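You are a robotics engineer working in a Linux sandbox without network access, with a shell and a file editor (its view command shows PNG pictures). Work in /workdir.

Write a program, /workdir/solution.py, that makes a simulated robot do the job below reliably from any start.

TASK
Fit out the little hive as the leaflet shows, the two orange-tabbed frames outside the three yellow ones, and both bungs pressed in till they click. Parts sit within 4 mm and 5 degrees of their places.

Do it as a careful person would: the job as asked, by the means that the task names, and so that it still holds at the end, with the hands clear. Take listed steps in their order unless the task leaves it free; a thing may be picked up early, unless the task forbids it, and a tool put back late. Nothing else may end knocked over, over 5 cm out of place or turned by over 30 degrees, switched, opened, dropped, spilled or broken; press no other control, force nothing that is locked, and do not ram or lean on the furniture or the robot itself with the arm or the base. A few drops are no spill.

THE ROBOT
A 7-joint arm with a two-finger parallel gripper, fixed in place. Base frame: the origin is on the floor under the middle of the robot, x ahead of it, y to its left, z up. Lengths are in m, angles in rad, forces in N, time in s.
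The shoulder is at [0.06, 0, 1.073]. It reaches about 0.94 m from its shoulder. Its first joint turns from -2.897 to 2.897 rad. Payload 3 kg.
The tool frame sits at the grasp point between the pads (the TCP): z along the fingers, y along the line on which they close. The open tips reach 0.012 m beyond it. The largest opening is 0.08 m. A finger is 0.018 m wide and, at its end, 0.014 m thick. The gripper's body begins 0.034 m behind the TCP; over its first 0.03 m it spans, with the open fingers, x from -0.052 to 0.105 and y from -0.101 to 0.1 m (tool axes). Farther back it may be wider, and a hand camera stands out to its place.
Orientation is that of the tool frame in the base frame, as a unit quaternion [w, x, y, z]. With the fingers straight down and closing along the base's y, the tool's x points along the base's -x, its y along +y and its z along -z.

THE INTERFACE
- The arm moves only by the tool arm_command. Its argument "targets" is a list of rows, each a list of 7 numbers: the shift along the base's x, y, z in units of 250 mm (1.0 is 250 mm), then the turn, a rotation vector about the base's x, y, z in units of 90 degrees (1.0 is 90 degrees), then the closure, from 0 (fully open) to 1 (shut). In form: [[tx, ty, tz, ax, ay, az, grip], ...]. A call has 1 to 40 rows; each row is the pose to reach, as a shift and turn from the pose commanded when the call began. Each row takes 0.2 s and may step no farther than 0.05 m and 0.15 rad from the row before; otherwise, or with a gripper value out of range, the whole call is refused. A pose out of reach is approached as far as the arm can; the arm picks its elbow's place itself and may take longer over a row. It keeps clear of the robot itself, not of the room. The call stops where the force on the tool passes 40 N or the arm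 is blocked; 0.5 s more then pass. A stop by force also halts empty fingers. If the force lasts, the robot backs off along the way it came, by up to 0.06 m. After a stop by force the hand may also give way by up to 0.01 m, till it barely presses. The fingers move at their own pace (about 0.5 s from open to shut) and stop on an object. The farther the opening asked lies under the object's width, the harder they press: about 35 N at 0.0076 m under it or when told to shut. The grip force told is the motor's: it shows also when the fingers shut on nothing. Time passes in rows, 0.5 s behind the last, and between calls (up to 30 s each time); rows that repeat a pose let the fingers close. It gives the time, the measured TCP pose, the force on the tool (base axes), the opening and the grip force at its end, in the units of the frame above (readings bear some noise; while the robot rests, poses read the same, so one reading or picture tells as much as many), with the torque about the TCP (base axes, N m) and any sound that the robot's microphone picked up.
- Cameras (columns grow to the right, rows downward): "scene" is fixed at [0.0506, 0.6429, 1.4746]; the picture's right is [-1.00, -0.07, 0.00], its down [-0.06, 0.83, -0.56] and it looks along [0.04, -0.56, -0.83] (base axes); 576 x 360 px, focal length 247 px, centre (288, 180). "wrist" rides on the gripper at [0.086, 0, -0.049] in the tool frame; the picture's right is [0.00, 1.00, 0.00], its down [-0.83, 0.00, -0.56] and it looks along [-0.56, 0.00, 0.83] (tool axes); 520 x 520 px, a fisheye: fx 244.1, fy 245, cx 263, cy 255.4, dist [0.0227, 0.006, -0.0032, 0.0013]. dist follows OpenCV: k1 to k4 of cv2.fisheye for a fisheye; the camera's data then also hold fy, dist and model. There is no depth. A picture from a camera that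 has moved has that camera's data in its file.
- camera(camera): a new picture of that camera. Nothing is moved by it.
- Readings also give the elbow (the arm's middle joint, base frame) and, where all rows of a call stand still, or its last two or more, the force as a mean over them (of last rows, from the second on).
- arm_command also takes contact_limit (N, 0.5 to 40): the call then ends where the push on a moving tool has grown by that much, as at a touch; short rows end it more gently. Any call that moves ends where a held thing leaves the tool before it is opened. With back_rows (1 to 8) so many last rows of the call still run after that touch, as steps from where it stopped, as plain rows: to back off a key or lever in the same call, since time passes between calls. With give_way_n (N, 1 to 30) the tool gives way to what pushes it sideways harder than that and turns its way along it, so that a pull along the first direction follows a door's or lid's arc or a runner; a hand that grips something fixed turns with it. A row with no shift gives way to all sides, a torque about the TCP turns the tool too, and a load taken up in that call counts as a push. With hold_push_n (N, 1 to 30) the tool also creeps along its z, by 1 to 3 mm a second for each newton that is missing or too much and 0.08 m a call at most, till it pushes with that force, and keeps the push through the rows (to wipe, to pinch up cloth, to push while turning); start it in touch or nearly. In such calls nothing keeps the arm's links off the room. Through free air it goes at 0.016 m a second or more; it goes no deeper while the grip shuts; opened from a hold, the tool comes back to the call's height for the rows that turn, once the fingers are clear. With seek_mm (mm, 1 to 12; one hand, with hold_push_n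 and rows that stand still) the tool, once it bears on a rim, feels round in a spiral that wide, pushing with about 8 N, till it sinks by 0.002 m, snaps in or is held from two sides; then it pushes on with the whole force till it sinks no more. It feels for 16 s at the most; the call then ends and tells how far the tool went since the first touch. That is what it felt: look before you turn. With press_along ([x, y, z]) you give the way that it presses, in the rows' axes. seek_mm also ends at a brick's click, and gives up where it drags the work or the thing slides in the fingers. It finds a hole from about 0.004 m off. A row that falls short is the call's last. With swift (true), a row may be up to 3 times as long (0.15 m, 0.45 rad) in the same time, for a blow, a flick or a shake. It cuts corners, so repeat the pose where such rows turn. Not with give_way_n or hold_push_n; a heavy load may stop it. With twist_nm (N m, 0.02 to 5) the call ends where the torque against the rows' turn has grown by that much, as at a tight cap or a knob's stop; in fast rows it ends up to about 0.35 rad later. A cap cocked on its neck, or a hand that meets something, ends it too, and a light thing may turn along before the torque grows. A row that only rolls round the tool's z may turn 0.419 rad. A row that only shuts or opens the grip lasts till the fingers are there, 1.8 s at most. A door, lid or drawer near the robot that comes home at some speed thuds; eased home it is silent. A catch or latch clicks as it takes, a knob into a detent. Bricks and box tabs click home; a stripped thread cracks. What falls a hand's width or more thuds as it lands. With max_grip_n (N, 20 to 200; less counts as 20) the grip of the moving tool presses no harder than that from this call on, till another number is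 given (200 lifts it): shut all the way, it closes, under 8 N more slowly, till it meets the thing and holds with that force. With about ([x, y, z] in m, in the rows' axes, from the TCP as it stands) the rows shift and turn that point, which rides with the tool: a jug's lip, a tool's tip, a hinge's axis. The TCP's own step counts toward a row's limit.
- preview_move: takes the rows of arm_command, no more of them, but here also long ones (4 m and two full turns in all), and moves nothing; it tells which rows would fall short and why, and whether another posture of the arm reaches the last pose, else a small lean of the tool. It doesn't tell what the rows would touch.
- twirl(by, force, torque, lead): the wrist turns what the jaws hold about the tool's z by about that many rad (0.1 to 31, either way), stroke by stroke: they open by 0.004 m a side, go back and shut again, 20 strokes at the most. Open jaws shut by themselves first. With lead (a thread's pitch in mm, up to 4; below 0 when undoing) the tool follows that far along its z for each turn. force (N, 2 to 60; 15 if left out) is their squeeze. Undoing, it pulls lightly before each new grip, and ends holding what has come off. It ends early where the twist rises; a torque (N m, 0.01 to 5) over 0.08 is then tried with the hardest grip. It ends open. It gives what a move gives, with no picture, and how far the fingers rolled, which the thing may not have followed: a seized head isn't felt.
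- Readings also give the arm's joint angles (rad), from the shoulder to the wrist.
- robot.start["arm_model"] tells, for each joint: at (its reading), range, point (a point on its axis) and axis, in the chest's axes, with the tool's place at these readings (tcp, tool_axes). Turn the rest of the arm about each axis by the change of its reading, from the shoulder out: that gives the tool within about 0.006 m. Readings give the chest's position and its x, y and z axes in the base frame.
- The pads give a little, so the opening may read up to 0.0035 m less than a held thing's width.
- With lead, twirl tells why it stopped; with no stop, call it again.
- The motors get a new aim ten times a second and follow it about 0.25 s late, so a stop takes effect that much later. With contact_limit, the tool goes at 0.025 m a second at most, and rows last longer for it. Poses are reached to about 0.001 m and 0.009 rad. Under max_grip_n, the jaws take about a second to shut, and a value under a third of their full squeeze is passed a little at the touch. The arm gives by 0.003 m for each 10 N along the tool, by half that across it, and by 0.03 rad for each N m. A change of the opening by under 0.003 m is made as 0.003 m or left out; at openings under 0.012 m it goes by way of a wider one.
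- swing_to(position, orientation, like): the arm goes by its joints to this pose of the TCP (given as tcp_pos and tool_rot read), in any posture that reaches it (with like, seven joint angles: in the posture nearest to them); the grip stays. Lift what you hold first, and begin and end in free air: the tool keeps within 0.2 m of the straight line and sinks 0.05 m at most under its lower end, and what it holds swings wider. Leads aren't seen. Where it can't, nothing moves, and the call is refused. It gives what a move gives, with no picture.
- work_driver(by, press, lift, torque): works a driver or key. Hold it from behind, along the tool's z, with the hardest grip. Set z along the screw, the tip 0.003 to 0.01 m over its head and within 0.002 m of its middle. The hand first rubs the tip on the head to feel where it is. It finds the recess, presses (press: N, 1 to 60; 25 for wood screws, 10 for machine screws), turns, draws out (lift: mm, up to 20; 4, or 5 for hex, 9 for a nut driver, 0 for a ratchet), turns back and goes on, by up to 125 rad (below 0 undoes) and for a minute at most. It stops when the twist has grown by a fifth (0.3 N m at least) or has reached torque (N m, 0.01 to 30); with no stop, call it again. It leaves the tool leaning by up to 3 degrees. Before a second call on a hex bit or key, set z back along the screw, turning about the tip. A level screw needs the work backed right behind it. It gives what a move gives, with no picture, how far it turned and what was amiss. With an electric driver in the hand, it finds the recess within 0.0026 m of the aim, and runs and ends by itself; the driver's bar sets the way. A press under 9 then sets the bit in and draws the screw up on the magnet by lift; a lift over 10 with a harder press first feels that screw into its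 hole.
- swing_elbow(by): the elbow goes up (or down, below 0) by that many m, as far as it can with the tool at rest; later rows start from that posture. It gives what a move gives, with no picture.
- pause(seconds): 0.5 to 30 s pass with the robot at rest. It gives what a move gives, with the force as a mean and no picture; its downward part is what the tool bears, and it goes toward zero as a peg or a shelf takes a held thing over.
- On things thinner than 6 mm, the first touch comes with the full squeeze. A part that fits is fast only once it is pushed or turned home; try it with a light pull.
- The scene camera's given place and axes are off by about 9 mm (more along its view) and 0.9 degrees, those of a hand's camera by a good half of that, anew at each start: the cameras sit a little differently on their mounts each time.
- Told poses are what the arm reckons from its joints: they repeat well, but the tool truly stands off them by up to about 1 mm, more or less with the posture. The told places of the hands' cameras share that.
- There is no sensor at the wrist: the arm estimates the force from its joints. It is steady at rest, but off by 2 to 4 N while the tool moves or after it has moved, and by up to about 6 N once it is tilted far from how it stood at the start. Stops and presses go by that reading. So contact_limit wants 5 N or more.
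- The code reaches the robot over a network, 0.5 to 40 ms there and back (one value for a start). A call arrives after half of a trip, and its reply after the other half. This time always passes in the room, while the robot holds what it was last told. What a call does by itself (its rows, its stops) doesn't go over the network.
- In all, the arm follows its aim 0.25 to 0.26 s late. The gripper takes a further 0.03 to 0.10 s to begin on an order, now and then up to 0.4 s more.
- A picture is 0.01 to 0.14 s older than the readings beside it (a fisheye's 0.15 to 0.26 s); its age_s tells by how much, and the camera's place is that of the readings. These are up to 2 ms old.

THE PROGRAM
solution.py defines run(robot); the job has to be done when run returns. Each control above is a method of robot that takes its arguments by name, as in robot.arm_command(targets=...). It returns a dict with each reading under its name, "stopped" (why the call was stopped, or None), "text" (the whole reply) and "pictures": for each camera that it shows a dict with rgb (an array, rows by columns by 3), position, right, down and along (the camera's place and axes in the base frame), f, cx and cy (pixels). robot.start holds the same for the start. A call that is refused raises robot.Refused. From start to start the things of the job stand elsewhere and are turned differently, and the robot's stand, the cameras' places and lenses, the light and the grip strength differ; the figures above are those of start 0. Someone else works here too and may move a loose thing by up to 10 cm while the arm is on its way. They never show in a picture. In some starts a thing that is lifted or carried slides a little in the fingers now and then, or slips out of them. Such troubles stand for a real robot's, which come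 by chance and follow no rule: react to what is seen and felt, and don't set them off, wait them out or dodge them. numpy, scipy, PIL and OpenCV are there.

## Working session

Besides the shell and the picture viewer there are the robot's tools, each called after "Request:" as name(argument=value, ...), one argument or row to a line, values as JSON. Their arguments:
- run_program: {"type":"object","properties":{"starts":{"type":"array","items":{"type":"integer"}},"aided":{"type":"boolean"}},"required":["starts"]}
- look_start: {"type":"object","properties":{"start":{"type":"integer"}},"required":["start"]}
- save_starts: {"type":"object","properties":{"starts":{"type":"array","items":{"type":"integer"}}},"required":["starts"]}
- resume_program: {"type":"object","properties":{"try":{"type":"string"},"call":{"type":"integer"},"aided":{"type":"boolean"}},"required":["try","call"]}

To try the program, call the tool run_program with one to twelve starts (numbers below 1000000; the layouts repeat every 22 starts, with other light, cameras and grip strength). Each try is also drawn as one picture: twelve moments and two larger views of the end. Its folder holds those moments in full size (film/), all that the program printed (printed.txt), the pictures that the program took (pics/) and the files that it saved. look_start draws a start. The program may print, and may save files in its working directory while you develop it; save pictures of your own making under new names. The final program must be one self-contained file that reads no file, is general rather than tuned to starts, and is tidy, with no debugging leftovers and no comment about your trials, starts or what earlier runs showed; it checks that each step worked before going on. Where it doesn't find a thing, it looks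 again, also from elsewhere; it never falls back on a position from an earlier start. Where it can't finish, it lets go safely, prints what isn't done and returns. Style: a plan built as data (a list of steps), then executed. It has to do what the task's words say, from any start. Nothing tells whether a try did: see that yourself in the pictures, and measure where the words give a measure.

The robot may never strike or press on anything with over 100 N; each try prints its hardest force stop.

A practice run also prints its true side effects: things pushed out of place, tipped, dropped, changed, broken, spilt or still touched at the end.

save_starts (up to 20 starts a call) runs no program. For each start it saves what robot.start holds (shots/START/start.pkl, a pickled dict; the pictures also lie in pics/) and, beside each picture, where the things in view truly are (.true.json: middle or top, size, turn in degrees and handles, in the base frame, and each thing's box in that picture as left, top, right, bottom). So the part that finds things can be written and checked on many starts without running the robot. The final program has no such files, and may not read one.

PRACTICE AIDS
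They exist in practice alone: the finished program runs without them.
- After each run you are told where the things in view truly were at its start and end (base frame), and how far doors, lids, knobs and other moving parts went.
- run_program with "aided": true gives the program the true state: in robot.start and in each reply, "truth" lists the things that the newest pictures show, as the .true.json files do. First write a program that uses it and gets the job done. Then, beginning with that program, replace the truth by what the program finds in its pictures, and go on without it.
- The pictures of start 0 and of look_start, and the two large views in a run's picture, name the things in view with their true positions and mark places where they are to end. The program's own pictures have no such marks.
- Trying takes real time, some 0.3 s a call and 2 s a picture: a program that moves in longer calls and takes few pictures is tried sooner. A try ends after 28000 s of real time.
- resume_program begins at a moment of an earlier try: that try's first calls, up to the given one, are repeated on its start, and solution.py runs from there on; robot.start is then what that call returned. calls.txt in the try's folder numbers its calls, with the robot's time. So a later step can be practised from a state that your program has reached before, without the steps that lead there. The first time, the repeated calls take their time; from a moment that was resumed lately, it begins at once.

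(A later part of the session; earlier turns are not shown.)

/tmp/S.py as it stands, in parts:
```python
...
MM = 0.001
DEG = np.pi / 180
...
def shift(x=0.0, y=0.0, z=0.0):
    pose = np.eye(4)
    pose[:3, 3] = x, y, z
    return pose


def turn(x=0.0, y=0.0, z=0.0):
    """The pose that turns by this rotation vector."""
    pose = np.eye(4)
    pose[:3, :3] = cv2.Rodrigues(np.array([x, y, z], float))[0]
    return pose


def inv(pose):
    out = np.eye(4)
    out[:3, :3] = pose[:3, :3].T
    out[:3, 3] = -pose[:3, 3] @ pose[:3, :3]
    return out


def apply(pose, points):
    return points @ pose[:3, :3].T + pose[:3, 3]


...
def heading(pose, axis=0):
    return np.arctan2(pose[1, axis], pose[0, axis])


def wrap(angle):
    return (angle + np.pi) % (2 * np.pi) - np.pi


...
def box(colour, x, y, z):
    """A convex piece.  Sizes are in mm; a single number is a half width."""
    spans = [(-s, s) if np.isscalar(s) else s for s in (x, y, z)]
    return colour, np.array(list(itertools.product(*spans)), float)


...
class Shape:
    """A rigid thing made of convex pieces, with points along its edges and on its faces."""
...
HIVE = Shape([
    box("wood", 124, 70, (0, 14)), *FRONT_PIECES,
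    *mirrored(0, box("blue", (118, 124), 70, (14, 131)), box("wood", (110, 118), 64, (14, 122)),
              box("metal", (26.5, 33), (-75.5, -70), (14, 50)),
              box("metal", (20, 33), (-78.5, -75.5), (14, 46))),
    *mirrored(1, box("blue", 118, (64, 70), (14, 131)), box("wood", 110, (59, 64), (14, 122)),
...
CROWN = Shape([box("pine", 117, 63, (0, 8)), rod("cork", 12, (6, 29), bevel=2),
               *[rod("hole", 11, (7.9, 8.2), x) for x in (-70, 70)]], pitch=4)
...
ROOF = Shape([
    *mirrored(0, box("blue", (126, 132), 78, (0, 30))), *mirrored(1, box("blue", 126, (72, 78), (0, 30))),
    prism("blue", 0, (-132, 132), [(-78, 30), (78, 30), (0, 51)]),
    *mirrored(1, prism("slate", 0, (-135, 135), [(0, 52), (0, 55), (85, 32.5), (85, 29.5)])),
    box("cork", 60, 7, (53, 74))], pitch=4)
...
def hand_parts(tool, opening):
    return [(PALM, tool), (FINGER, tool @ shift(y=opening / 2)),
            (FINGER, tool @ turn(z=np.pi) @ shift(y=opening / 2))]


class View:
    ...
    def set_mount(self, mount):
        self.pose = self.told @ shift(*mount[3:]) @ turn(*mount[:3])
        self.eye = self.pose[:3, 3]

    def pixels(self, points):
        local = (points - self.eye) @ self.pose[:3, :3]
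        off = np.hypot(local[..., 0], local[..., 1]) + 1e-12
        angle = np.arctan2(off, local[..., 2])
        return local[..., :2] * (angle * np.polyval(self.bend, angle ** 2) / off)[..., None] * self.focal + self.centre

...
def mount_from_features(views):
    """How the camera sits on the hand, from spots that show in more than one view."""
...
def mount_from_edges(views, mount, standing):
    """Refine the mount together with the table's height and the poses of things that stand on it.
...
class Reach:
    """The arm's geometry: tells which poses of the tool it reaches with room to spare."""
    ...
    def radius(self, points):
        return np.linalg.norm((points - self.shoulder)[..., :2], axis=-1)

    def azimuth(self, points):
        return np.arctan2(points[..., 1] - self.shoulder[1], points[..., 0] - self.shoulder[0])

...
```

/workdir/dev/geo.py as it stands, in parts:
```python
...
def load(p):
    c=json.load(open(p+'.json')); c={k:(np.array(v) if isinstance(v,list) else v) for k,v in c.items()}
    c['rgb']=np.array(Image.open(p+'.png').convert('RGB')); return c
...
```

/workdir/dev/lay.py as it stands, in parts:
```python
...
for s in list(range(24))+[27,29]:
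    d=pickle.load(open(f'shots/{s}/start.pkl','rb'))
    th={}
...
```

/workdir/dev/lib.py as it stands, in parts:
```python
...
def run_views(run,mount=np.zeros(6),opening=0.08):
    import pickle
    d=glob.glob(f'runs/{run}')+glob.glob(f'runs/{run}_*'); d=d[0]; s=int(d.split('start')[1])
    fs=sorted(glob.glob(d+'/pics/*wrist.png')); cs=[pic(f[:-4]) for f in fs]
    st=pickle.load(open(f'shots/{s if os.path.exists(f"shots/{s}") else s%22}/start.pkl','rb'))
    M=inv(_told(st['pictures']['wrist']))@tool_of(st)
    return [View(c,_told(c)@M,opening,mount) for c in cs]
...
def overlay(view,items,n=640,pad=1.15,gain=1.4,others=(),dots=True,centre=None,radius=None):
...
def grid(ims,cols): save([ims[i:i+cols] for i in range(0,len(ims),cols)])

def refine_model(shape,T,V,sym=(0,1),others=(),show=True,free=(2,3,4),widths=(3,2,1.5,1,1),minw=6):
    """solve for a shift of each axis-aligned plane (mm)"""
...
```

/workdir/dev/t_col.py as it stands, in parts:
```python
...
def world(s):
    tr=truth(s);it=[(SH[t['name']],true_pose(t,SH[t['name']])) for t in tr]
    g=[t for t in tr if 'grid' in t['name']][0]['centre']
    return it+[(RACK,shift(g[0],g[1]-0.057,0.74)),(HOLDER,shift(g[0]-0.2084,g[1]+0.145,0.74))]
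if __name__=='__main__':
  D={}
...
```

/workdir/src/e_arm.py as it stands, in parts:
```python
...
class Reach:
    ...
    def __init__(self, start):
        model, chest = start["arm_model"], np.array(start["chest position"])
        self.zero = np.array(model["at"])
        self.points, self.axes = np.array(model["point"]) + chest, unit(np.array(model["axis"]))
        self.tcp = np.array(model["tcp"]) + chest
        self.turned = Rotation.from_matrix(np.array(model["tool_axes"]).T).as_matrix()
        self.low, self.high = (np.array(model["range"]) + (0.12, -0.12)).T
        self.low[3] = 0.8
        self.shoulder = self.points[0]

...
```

```bash
cd /workdir && cat dev/survey_old.py | tail -25; cat dev/t_cal.py; cat > /tmp/t.py <<'E'
import sys;sys.path.insert(0,'/workdir/dev')
from t_col import *
for s in [12,16,20,21,1,7,11,8]:
    for sl in (slice(1,9),slice(0,15)):
        V=run_views(f'012_start{s}')[sl]
        m=mount_from_features(V)
        for v in V: v.set_mount(m)
        it=[x for x in world(s) if x[0] in (HIVE,CROWN,ROOF)]
        m2=m
        o=f'{s} {(m[:3]/DEG).round(2)} {(m[3:]/MM).round(1)}'
        for k in range(2):
            m2,P=mount_from_edges(V,m2,it); it=[(a[0],p) for a,p in zip(it,P)]
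            o+=f' | {(m2[:3]/DEG).round(2)} {(m2[3:]/MM).round(1)} z {P[0][2,3]:.4f}'
        print(o)
E
python3 /tmp/t.py
```

```text
    def go(s,p=None,R=None,g=None,step=0.04,astep=0.13,hold=1,**kw):
        if g is not None: s.g=g
        p=s.p if p is None else np.array(p,float); R=s.R if R is None else R
        d=p-s.p; a=(R*s.R.inv()).as_rotvec()
        n=int(max(1,np.ceil(np.linalg.norm(d)/step),np.ceil(np.linalg.norm(a)/astep)))
        n=min(n,40-hold)
        rows=[[*(d*i/n/0.25),*(a*i/n/(np.pi/2)),s.g] for i in list(range(1,n+1))+[n]*hold]
        s.last=s.r.arm_command(targets=[[float(x) for x in r] for r in rows],**kw)
        return s.last
    def camto(s,c,R):
        return s.go(np.array(c)-R.apply([0.086,0,-0.049]),R)
import json
def run(robot):
    a=Arm(robot); log=[]
    def shot(p,R):
        r=a.go(p,R,hold=2); c=robot.camera(camera='wrist')
        log.append({k:r[k] for k in ('tcp_pos','tool_rot','joint angles')}); log[-1]['truth']=c['truth']
    for p,yaw,pitch in (((0.60,-0.22,1.04),-20,-20),((0.64,0.0,1.04),0,-20),((0.56,0.10,1.0),-75,-15),((0.62,0.25,1.04),20,-20),((0.55,0.40,1.0),100,-15),((0.53,0.48,1.02),35,-10),((0.60,0.28,0.98),0,15)):
        shot(p,down(yaw,pitch))
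    print([l['joint angles'] for l in log][-1])
    g=[t for l in log for t in l['truth'] if 'gate' in t['name']]
    g=np.array(g[-1]['centre']); az=np.degrees(np.arctan2(g[1],g[0]-0.06))
    for yaw in (0,80):
        R=down(az+yaw,-5); a.go((g[0],g[1],0.96),R); shot((g[0],g[1],0.90),R)
    json.dump(log,open('log.json','w'))
import sys;sys.path.insert(0,'/workdir/dev')
from lib import *
import pickle
out={}
for run,s in [('006_start4',4)]+[(f'009_start{s}',s) for s in (0,1,2,3,5,6,7,8,9,10,11)]:
    V=run_views(run); W=V[:14] if s==4 else V[:8]; t0=time.time()
    m=mount_from_features(W);t1=time.time()
    for v in V: v.set_mount(m)
    tr=truth(s); g=lambda n:[t for t in tr if n in t['name']][0]
    T=true_pose(g('box'),HIVE);C=true_pose(g('crown'),CROWN);T[2,3]=C[2,3]=0.74
    T2,q=fit_standing(HIVE,T,W); C2,q2=fit_standing(CROWN,C,W,[(HIVE,T2)])
    m2,(T3,C3)=mount_from_edges(W,m,[(HIVE,T2),(CROWN,C2)])
    f=lambda m:np.r_[m[:3]/DEG,m[3:]*1000].round(2)
    print(s,f(m),f(m2-m),'hive',((T3-T)[:3,3]*1000).round(1),'crown',((C3-C)[:3,3]*1000).round(1),round(q,2),round(q2,2),round(t1-t0,1),round(time.time()-t1,1))
    out[run]=m2,T3
pickle.dump(out,open('dev/mounts.pkl','wb'))
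12 [-0.86  0.8   0.2 ] [-3.5  0.2 -9.4] | [-0.92  0.75  0.18] [-3.2 -1.4 -7. ] z 0.7403 | [-0.92  0.76  0.18] [-3.2 -1.5 -6.7] z 0.7399
12 [-0.84  0.83  0.12] [-3.4 -0.5 -7.3] | [-0.91  0.79  0.11] [-3.4 -1.5 -7. ] z 0.7403 | [-0.91  0.79  0.11] [-3.4 -1.5 -7. ] z 0.7403
16 [-0.29  0.28  0.3 ] [ 3.5 -1.5  2.5] | [-0.39  0.23  0.3 ] [ 3.7 -2.9  4.9] z 0.7415 | [-0.39  0.22  0.3 ] [ 3.7 -2.7  4.3] z 0.7421
16 [-0.32  0.26  0.29] [ 3.5 -3.   5.8] | [-0.35  0.23  0.29] [ 3.7 -3.4  6.5] z 0.7398 | [-0.35  0.23  0.29] [ 3.7 -3.4  6.5] z 0.7398
20 [-0.28  0.06 -0.15] [-0.3 -0.4  1.1] | [-0.39  0.06 -0.25] [-0.3  0.2 -2.5] z 0.7428 | [-0.39  0.06 -0.25] [-0.3  0.4 -2.9] z 0.7432
20 [-0.27  0.06 -0.23] [-0.3  0.8 -2. ] | [-0.31  0.07 -0.28] [-0.4  0.2 -1.3] z 0.7415 | [-0.31  0.06 -0.28] [-0.4  0.1 -1.1] z 0.7413
21 [ 0.04  0.17 -0.02] [ 4.4 -0.2 -7.3] | [-0.16  0.17 -0.04] [ 4.4 -1.  -7.6] z 0.7418 | [-0.17  0.17 -0.04] [ 4.4 -0.9 -7.9] z 0.7421
21 [ 0.06  0.17 -0.1 ] [ 4.5  0.2 -8. ] | [-0.06  0.16 -0.11] [ 4.3 -0.7 -7.2] z 0.7415 | [-0.06  0.16 -0.12] [ 4.3 -0.7 -7.2] z 0.7414
1 [-0.45  0.27 -0.09] [ 2.4  3.3 -7. ] | [-0.52  0.29 -0.07] [ 2.   2.6 -6.9] z 0.7430 | [-0.53  0.3  -0.07] [ 2.   2.5 -6.8] z 0.7429
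1 [-0.44  0.27 -0.19] [ 2.5  3.1 -6.6] | [-0.53  0.32 -0.1 ] [ 1.9  1.9 -5.3] z 0.7415 | [-0.53  0.32 -0.1 ] [ 1.9  1.9 -5.3] z 0.7415
7 [ 0.03  0.15 -0.02] [-1.4 -2.5 -0.6] | [ 0.07  0.09 -0.09] [-1.  -0.4 -5.7] z 0.7421 | [ 0.08  0.09 -0.09] [-1.  -0.1 -6.3] z 0.7428
7 [0.02 0.13 0.02] [-1.2 -1.9 -2. ] | [ 0.06  0.09 -0.04] [-0.9 -1.5 -3.2] z 0.7394 | [ 0.06  0.09 -0.04] [-0.9 -1.5 -3.2] z 0.7394
11 [-0.38 -0.12  0.79] [1.5 0.8 3.4] | [-0.41 -0.16  0.68] [ 1.7  2.5 -0.9] z 0.7404 | [-0.4  -0.16  0.67] [ 1.6  2.7 -1.4] z 0.7409
11 [-0.4  -0.08  0.74] [ 1.3  2.5 -0.9] | [-0.46 -0.14  0.67] [1.6 1.7 0.2] z 0.7393 | [-0.46 -0.14  0.68] [1.6 1.6 0.3] z 0.7393
8 [-0.02  0.84 -0.28] [ 0.4  3.8 -1.4] | [-0.13  0.81 -0.34] [ 0.6  3.1 -1.9] z 0.7429 | [-0.13  0.81 -0.34] [ 0.6  3.2 -2.2] z 0.7432
8 [-0.05  0.84 -0.29] [ 0.5  3.  -0.2] | [-0.15  0.84 -0.32] [0.3 1.8 0.9] z 0.7399 | [-0.15  0.84 -0.32] [0.3 1.8 1. ] z 0.7399
```

```bash
cd /workdir && cat > /tmp/t.py <<'E'
import sys;sys.path.insert(0,'/workdir/dev')
from t_col import *
import pickle
out={}
for s in [12,16,20,21,1,7,11,8]:
    V=run_views(f'012_start{s}')
    m=mount_from_features(V)
    for v in V: v.set_mount(m)
    it=[x for x in world(s) if x[0] in (HIVE,CROWN,ROOF)]
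    for k in range(2):
        m,P=mount_from_edges(V,m,it); it=[(a[0],p) for a,p in zip(it,P)]
    out[s]=m,P[0][2,3]
pickle.dump(out,open('dev/mounts12.pkl','wb'))
ims=[]
for s in (12,16,7):
  V=run_views(f'012_start{s}',out[s][0])
  for k in (3,):
    v=V[k]; im=cv2.resize(v.rgb,None,fx=3,fy=3,interpolation=cv2.INTER_CUBIC); im=np.clip(255*(im/255.)**0.6,0,255).astype(np.uint8)
    for sh,T in hand_parts(v.tool,0.08)[1:]:
        for x,y in v.pixels(apply(T,sh.edge)): cv2.circle(im,(int((x*3+1)*16),int((y*3+1)*16)),20,(255,0,0),-1,cv2.LINE_AA,4)
    ims.append(im[720:1200,200:1400])
grid(ims,1)
E
python3 /tmp/t.py
```

```text
(no output)
```

View /workdir/dev/m.png

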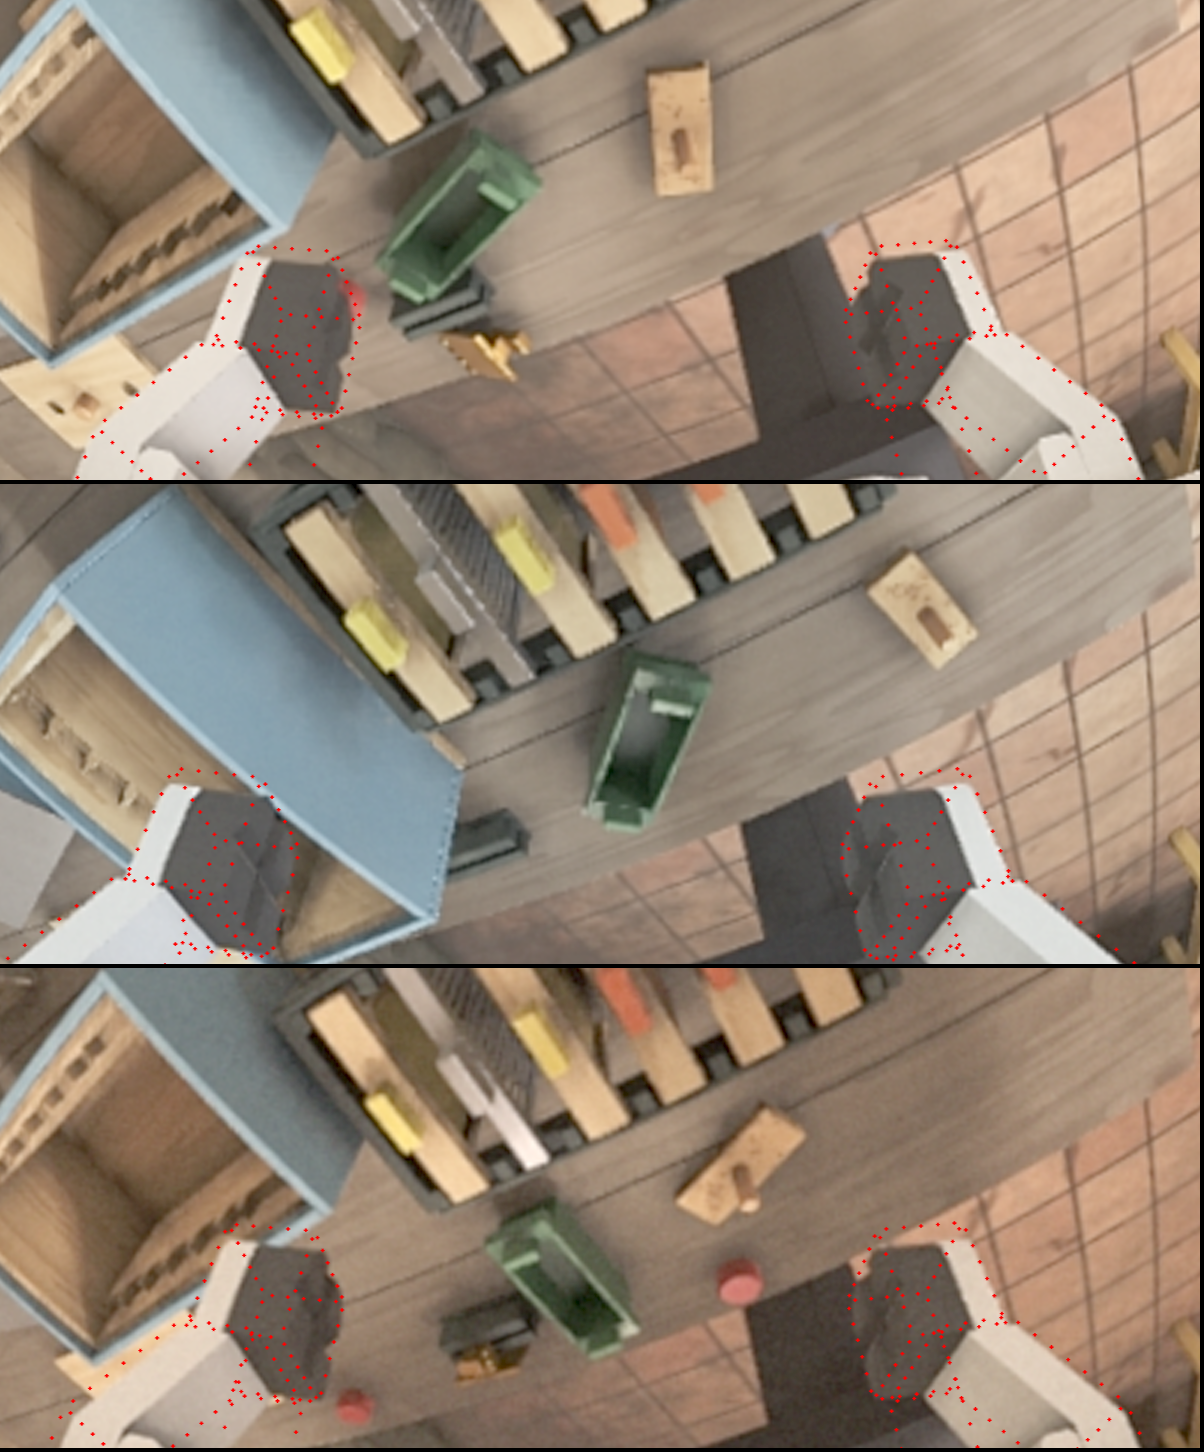

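```bash
cd /workdir && cat > /tmp/t.py <<'E'
import sys;sys.path.insert(0,'/workdir/dev')
from t_col import *
import pickle,copy
out=pickle.load(open('dev/mounts12.pkl','rb'))
TIP=Shape([box("hand",9,(7.5,13),(-6,10))],pitch=1.5)
ims=[]
for s,(m,z) in out.items():
    V=run_views(f'012_start{s}',m)
    v=V[1]; ax=(inv(v.told)@v.tool)[:3,2]
    m=m.copy(); m[3:]+=ax*(z-0.74)/0.96
    V=run_views(f'012_start{s}',m)
    v=V[1]; v.image=np.mean([w.image for w in V],0); v.rgb=v.image.astype(np.uint8); v.opening=1
    for k,T in enumerate([v.tool@shift(y=.04),v.tool@turn(z=np.pi)@shift(y=.04)]):
        if s in (12,16,7): 
            im=overlay(v,[(TIP,T)],400,pad=2.2,gain=1.3); ims.append(im)
        print(s,k,end=' '); refine_model(TIP,T,[v],sym=(0,),free=(),minw=1)
grid(ims,3)
E
python3 /tmp/t.py | grep -v pose
```

```text
12 0 x9+ -> 9.5 (94) | y7.5- -> 10.0 (157) | y13+ -> 10.1 (132) | z-6- -> -4.9 (160) | z10+ -> 10.1 (23)
12 1 x9+ -> 10.0 (77) | y7.5- -> 9.3 (180) | y13+ -> 14.6 (97) | z-6- -> -5.3 (75) | z10+ -> 9.6 (23)
16 0 x9+ -> 9.6 (114) | y7.5- -> 8.4 (220) | y13+ -> 13.3 (107) | z-6- -> -5.7 (121) | z10+ -> 9.0 (32)
16 1 x9+ -> 11.0 (119) | y7.5- -> 7.7 (193) | y13+ -> 12.6 (95) | z-6- -> -6.6 (115) | z10+ -> 8.0 (41)
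20 0 x9+ -> 9.0 (115) | y7.5- -> 9.1 (203) | y13+ -> 14.0 (95) | z-6- -> -5.0 (102) | z10+ -> 9.6 (30)
20 1 x9+ -> 9.2 (112) | y7.5- -> 8.7 (214) | y13+ -> 13.6 (97) | z-6- -> -5.2 (102) | z10+ -> 9.3 (28)
21 0 x9+ -> 8.9 (55) | y7.5- -> 9.7 (90) | y13+ -> 10.8 (104) | z-6- -> -5.4 (106) | z10+ -> 10.2 (21)
21 1 x9+ -> 8.9 (99) | y7.5- -> 8.5 (169) | y13+ -> 13.8 (79) | z-6- -> -4.7 (83) | z10+ -> 10.1 (24)
1 0 x9+ -> 9.7 (102) | y7.5- -> 8.4 (200) | y13+ -> 13.5 (93) | z-6- -> -4.3 (84) | z10+ -> 10.2 (26)
1 1 x9+ -> 10.6 (74) | y7.5- -> 8.5 (105) | y13+ -> 9.9 (95) | z-6- -> -6.2 (104) | z10+ -> 9.7 (23)
7 0 x9+ -> 9.0 (84) | y7.5- -> 9.0 (182) | y13+ -> 14.0 (85) | z-6- -> -6.3 (94) | z10+ -> 9.4 (5)
7 1 x9+ -> 9.5 (95) | y7.5- -> 8.1 (195) | y13+ -> 13.1 (91) | z-6- -> -6.2 (91) | z10+ -> 8.3 (24)
11 0 x9+ -> 9.0 (74) | y7.5- -> 9.0 (34) | y13+ -> 10.6 (147) | z-6- -> -5.8 (110) | z10+ -> 9.4 (27)
11 1 x9+ -> 8.7 (123) | y7.5- -> 7.9 (202) | y13+ -> 12.9 (92) | z-6- -> -5.4 (104) | z10+ -> 9.3 (34)
8 0 x9+ -> 9.3 (113) | y7.5- -> 9.4 (197) | y13+ -> 14.6 (96) | z-6- -> -4.7 (98) | z10+ -> 10.2 (27)
8 1 x9+ -> 11.6 (113) | y7.5- -> 8.1 (196) | y13+ -> 13.2 (97) | z-6- -> -5.9 (93) | z10+ -> 8.6 (28)
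```

View /workdir/dev/m.png

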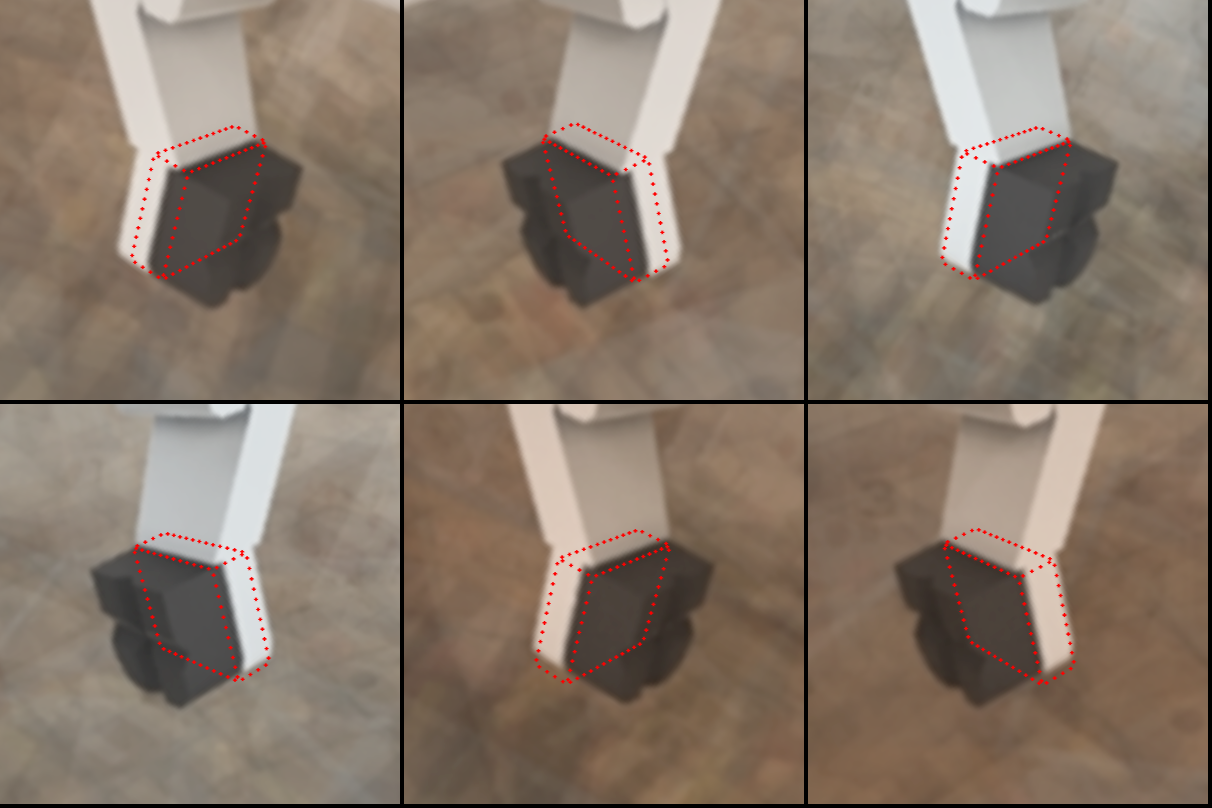

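```bash
cd /workdir && cat > dev/plan_lay.py <<'E'
import sys;sys.path.insert(0,'/workdir/dev')
from t_col import *
import pickle
def draw(items,title='',sc=420):
    im=np.full((int(.72*sc),int(1.15*sc),3),255,np.uint8)
    P=lambda p:np.c_[(0.8-p[:,1])*sc,(1.02-p[:,0])*sc].astype(np.int32)
    for r in (0.53,0.79): cv2.circle(im,tuple(int(v) for v in P(np.array([[0.06,0]]))[0]),int(r*sc),(200,200,200),1)
    col={'blue':(80,140,220),'wood':(200,160,100),'dark':(60,60,60),'green':(0,140,0),'red':(230,0,0),'gold':(220,150,0),'pine':(230,210,150),'cork':(170,110,50),'slate':(150,150,170),'metal':(255,0,255),'hand':(0,0,0)}
    for sh,T in items:
        for c,pc in zip(sh.colours,sh.pieces):
            h=cv2.convexHull(P(apply(T,pc)))
            if c=='hand': cv2.polylines(im,[h],True,(0,0,0))
            else: cv2.fillConvexPoly(im,h,col.get(c,(180,180,0)))
    cv2.putText(im,title,(3,20),0,0.6,(0,0,0),2)
    return im
if __name__=='__main__':
    ims=[]
    for s in range(22):
        it=world(s);st=pickle.load(open(f'shots/{s}/start.pkl','rb'));R=Reach(st)
        T=[T for sh,T in it if sh is ROOF][0]
        ang=wrap(2*(heading(T)-R.azimuth(T[:3,3])))/2/DEG
        print(s,'shoulder',R.shoulder.round(3),'roof r %.3f ang %.0f'%(R.radius(T[:3,3]),ang))
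        ims.append(draw(it,str(s)))
    grid(ims,4)
E
python3 dev/plan_lay.py
```

```text
0 shoulder [ 0.06  -0.     1.073] roof r 0.883 ang 49
1 shoulder [0.06  0.    1.073] roof r 0.826 ang 54
2 shoulder [0.06  0.    1.073] roof r 0.889 ang 45
3 shoulder [0.06  0.    1.073] roof r 0.819 ang 56
4 shoulder [0.06  0.    1.073] roof r 0.850 ang 64
5 shoulder [ 0.06  -0.     1.073] roof r 0.904 ang 40
6 shoulder [ 0.06  -0.     1.073] roof r 0.820 ang 37
7 shoulder [ 0.06  -0.     1.073] roof r 0.851 ang 46
8 shoulder [0.06  0.    1.073] roof r 0.857 ang 48
9 shoulder [0.06  0.    1.073] roof r 0.895 ang 58
10 shoulder [0.06  0.    1.073] roof r 0.854 ang 59
11 shoulder [ 0.06  -0.     1.073] roof r 0.901 ang 53
12 shoulder [0.06  0.    1.073] roof r 0.869 ang 48
13 shoulder [0.06  0.    1.073] roof r 0.750 ang -23
14 shoulder [ 0.06  -0.     1.073] roof r 0.896 ang 49
15 shoulder [ 0.06  -0.     1.073] roof r 0.842 ang 40
16 shoulder [0.06  0.    1.073] roof r 0.866 ang 65
17 shoulder [0.06  0.    1.073] roof r 0.900 ang 67
18 shoulder [0.06  0.    1.073] roof r 0.902 ang 46
19 shoulder [0.06  0.    1.073] roof r 0.842 ang 55
20 shoulder [0.06  0.    1.073] roof r 0.903 ang 32
21 shoulder [0.06  0.    1.073] roof r 0.833 ang 46
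```

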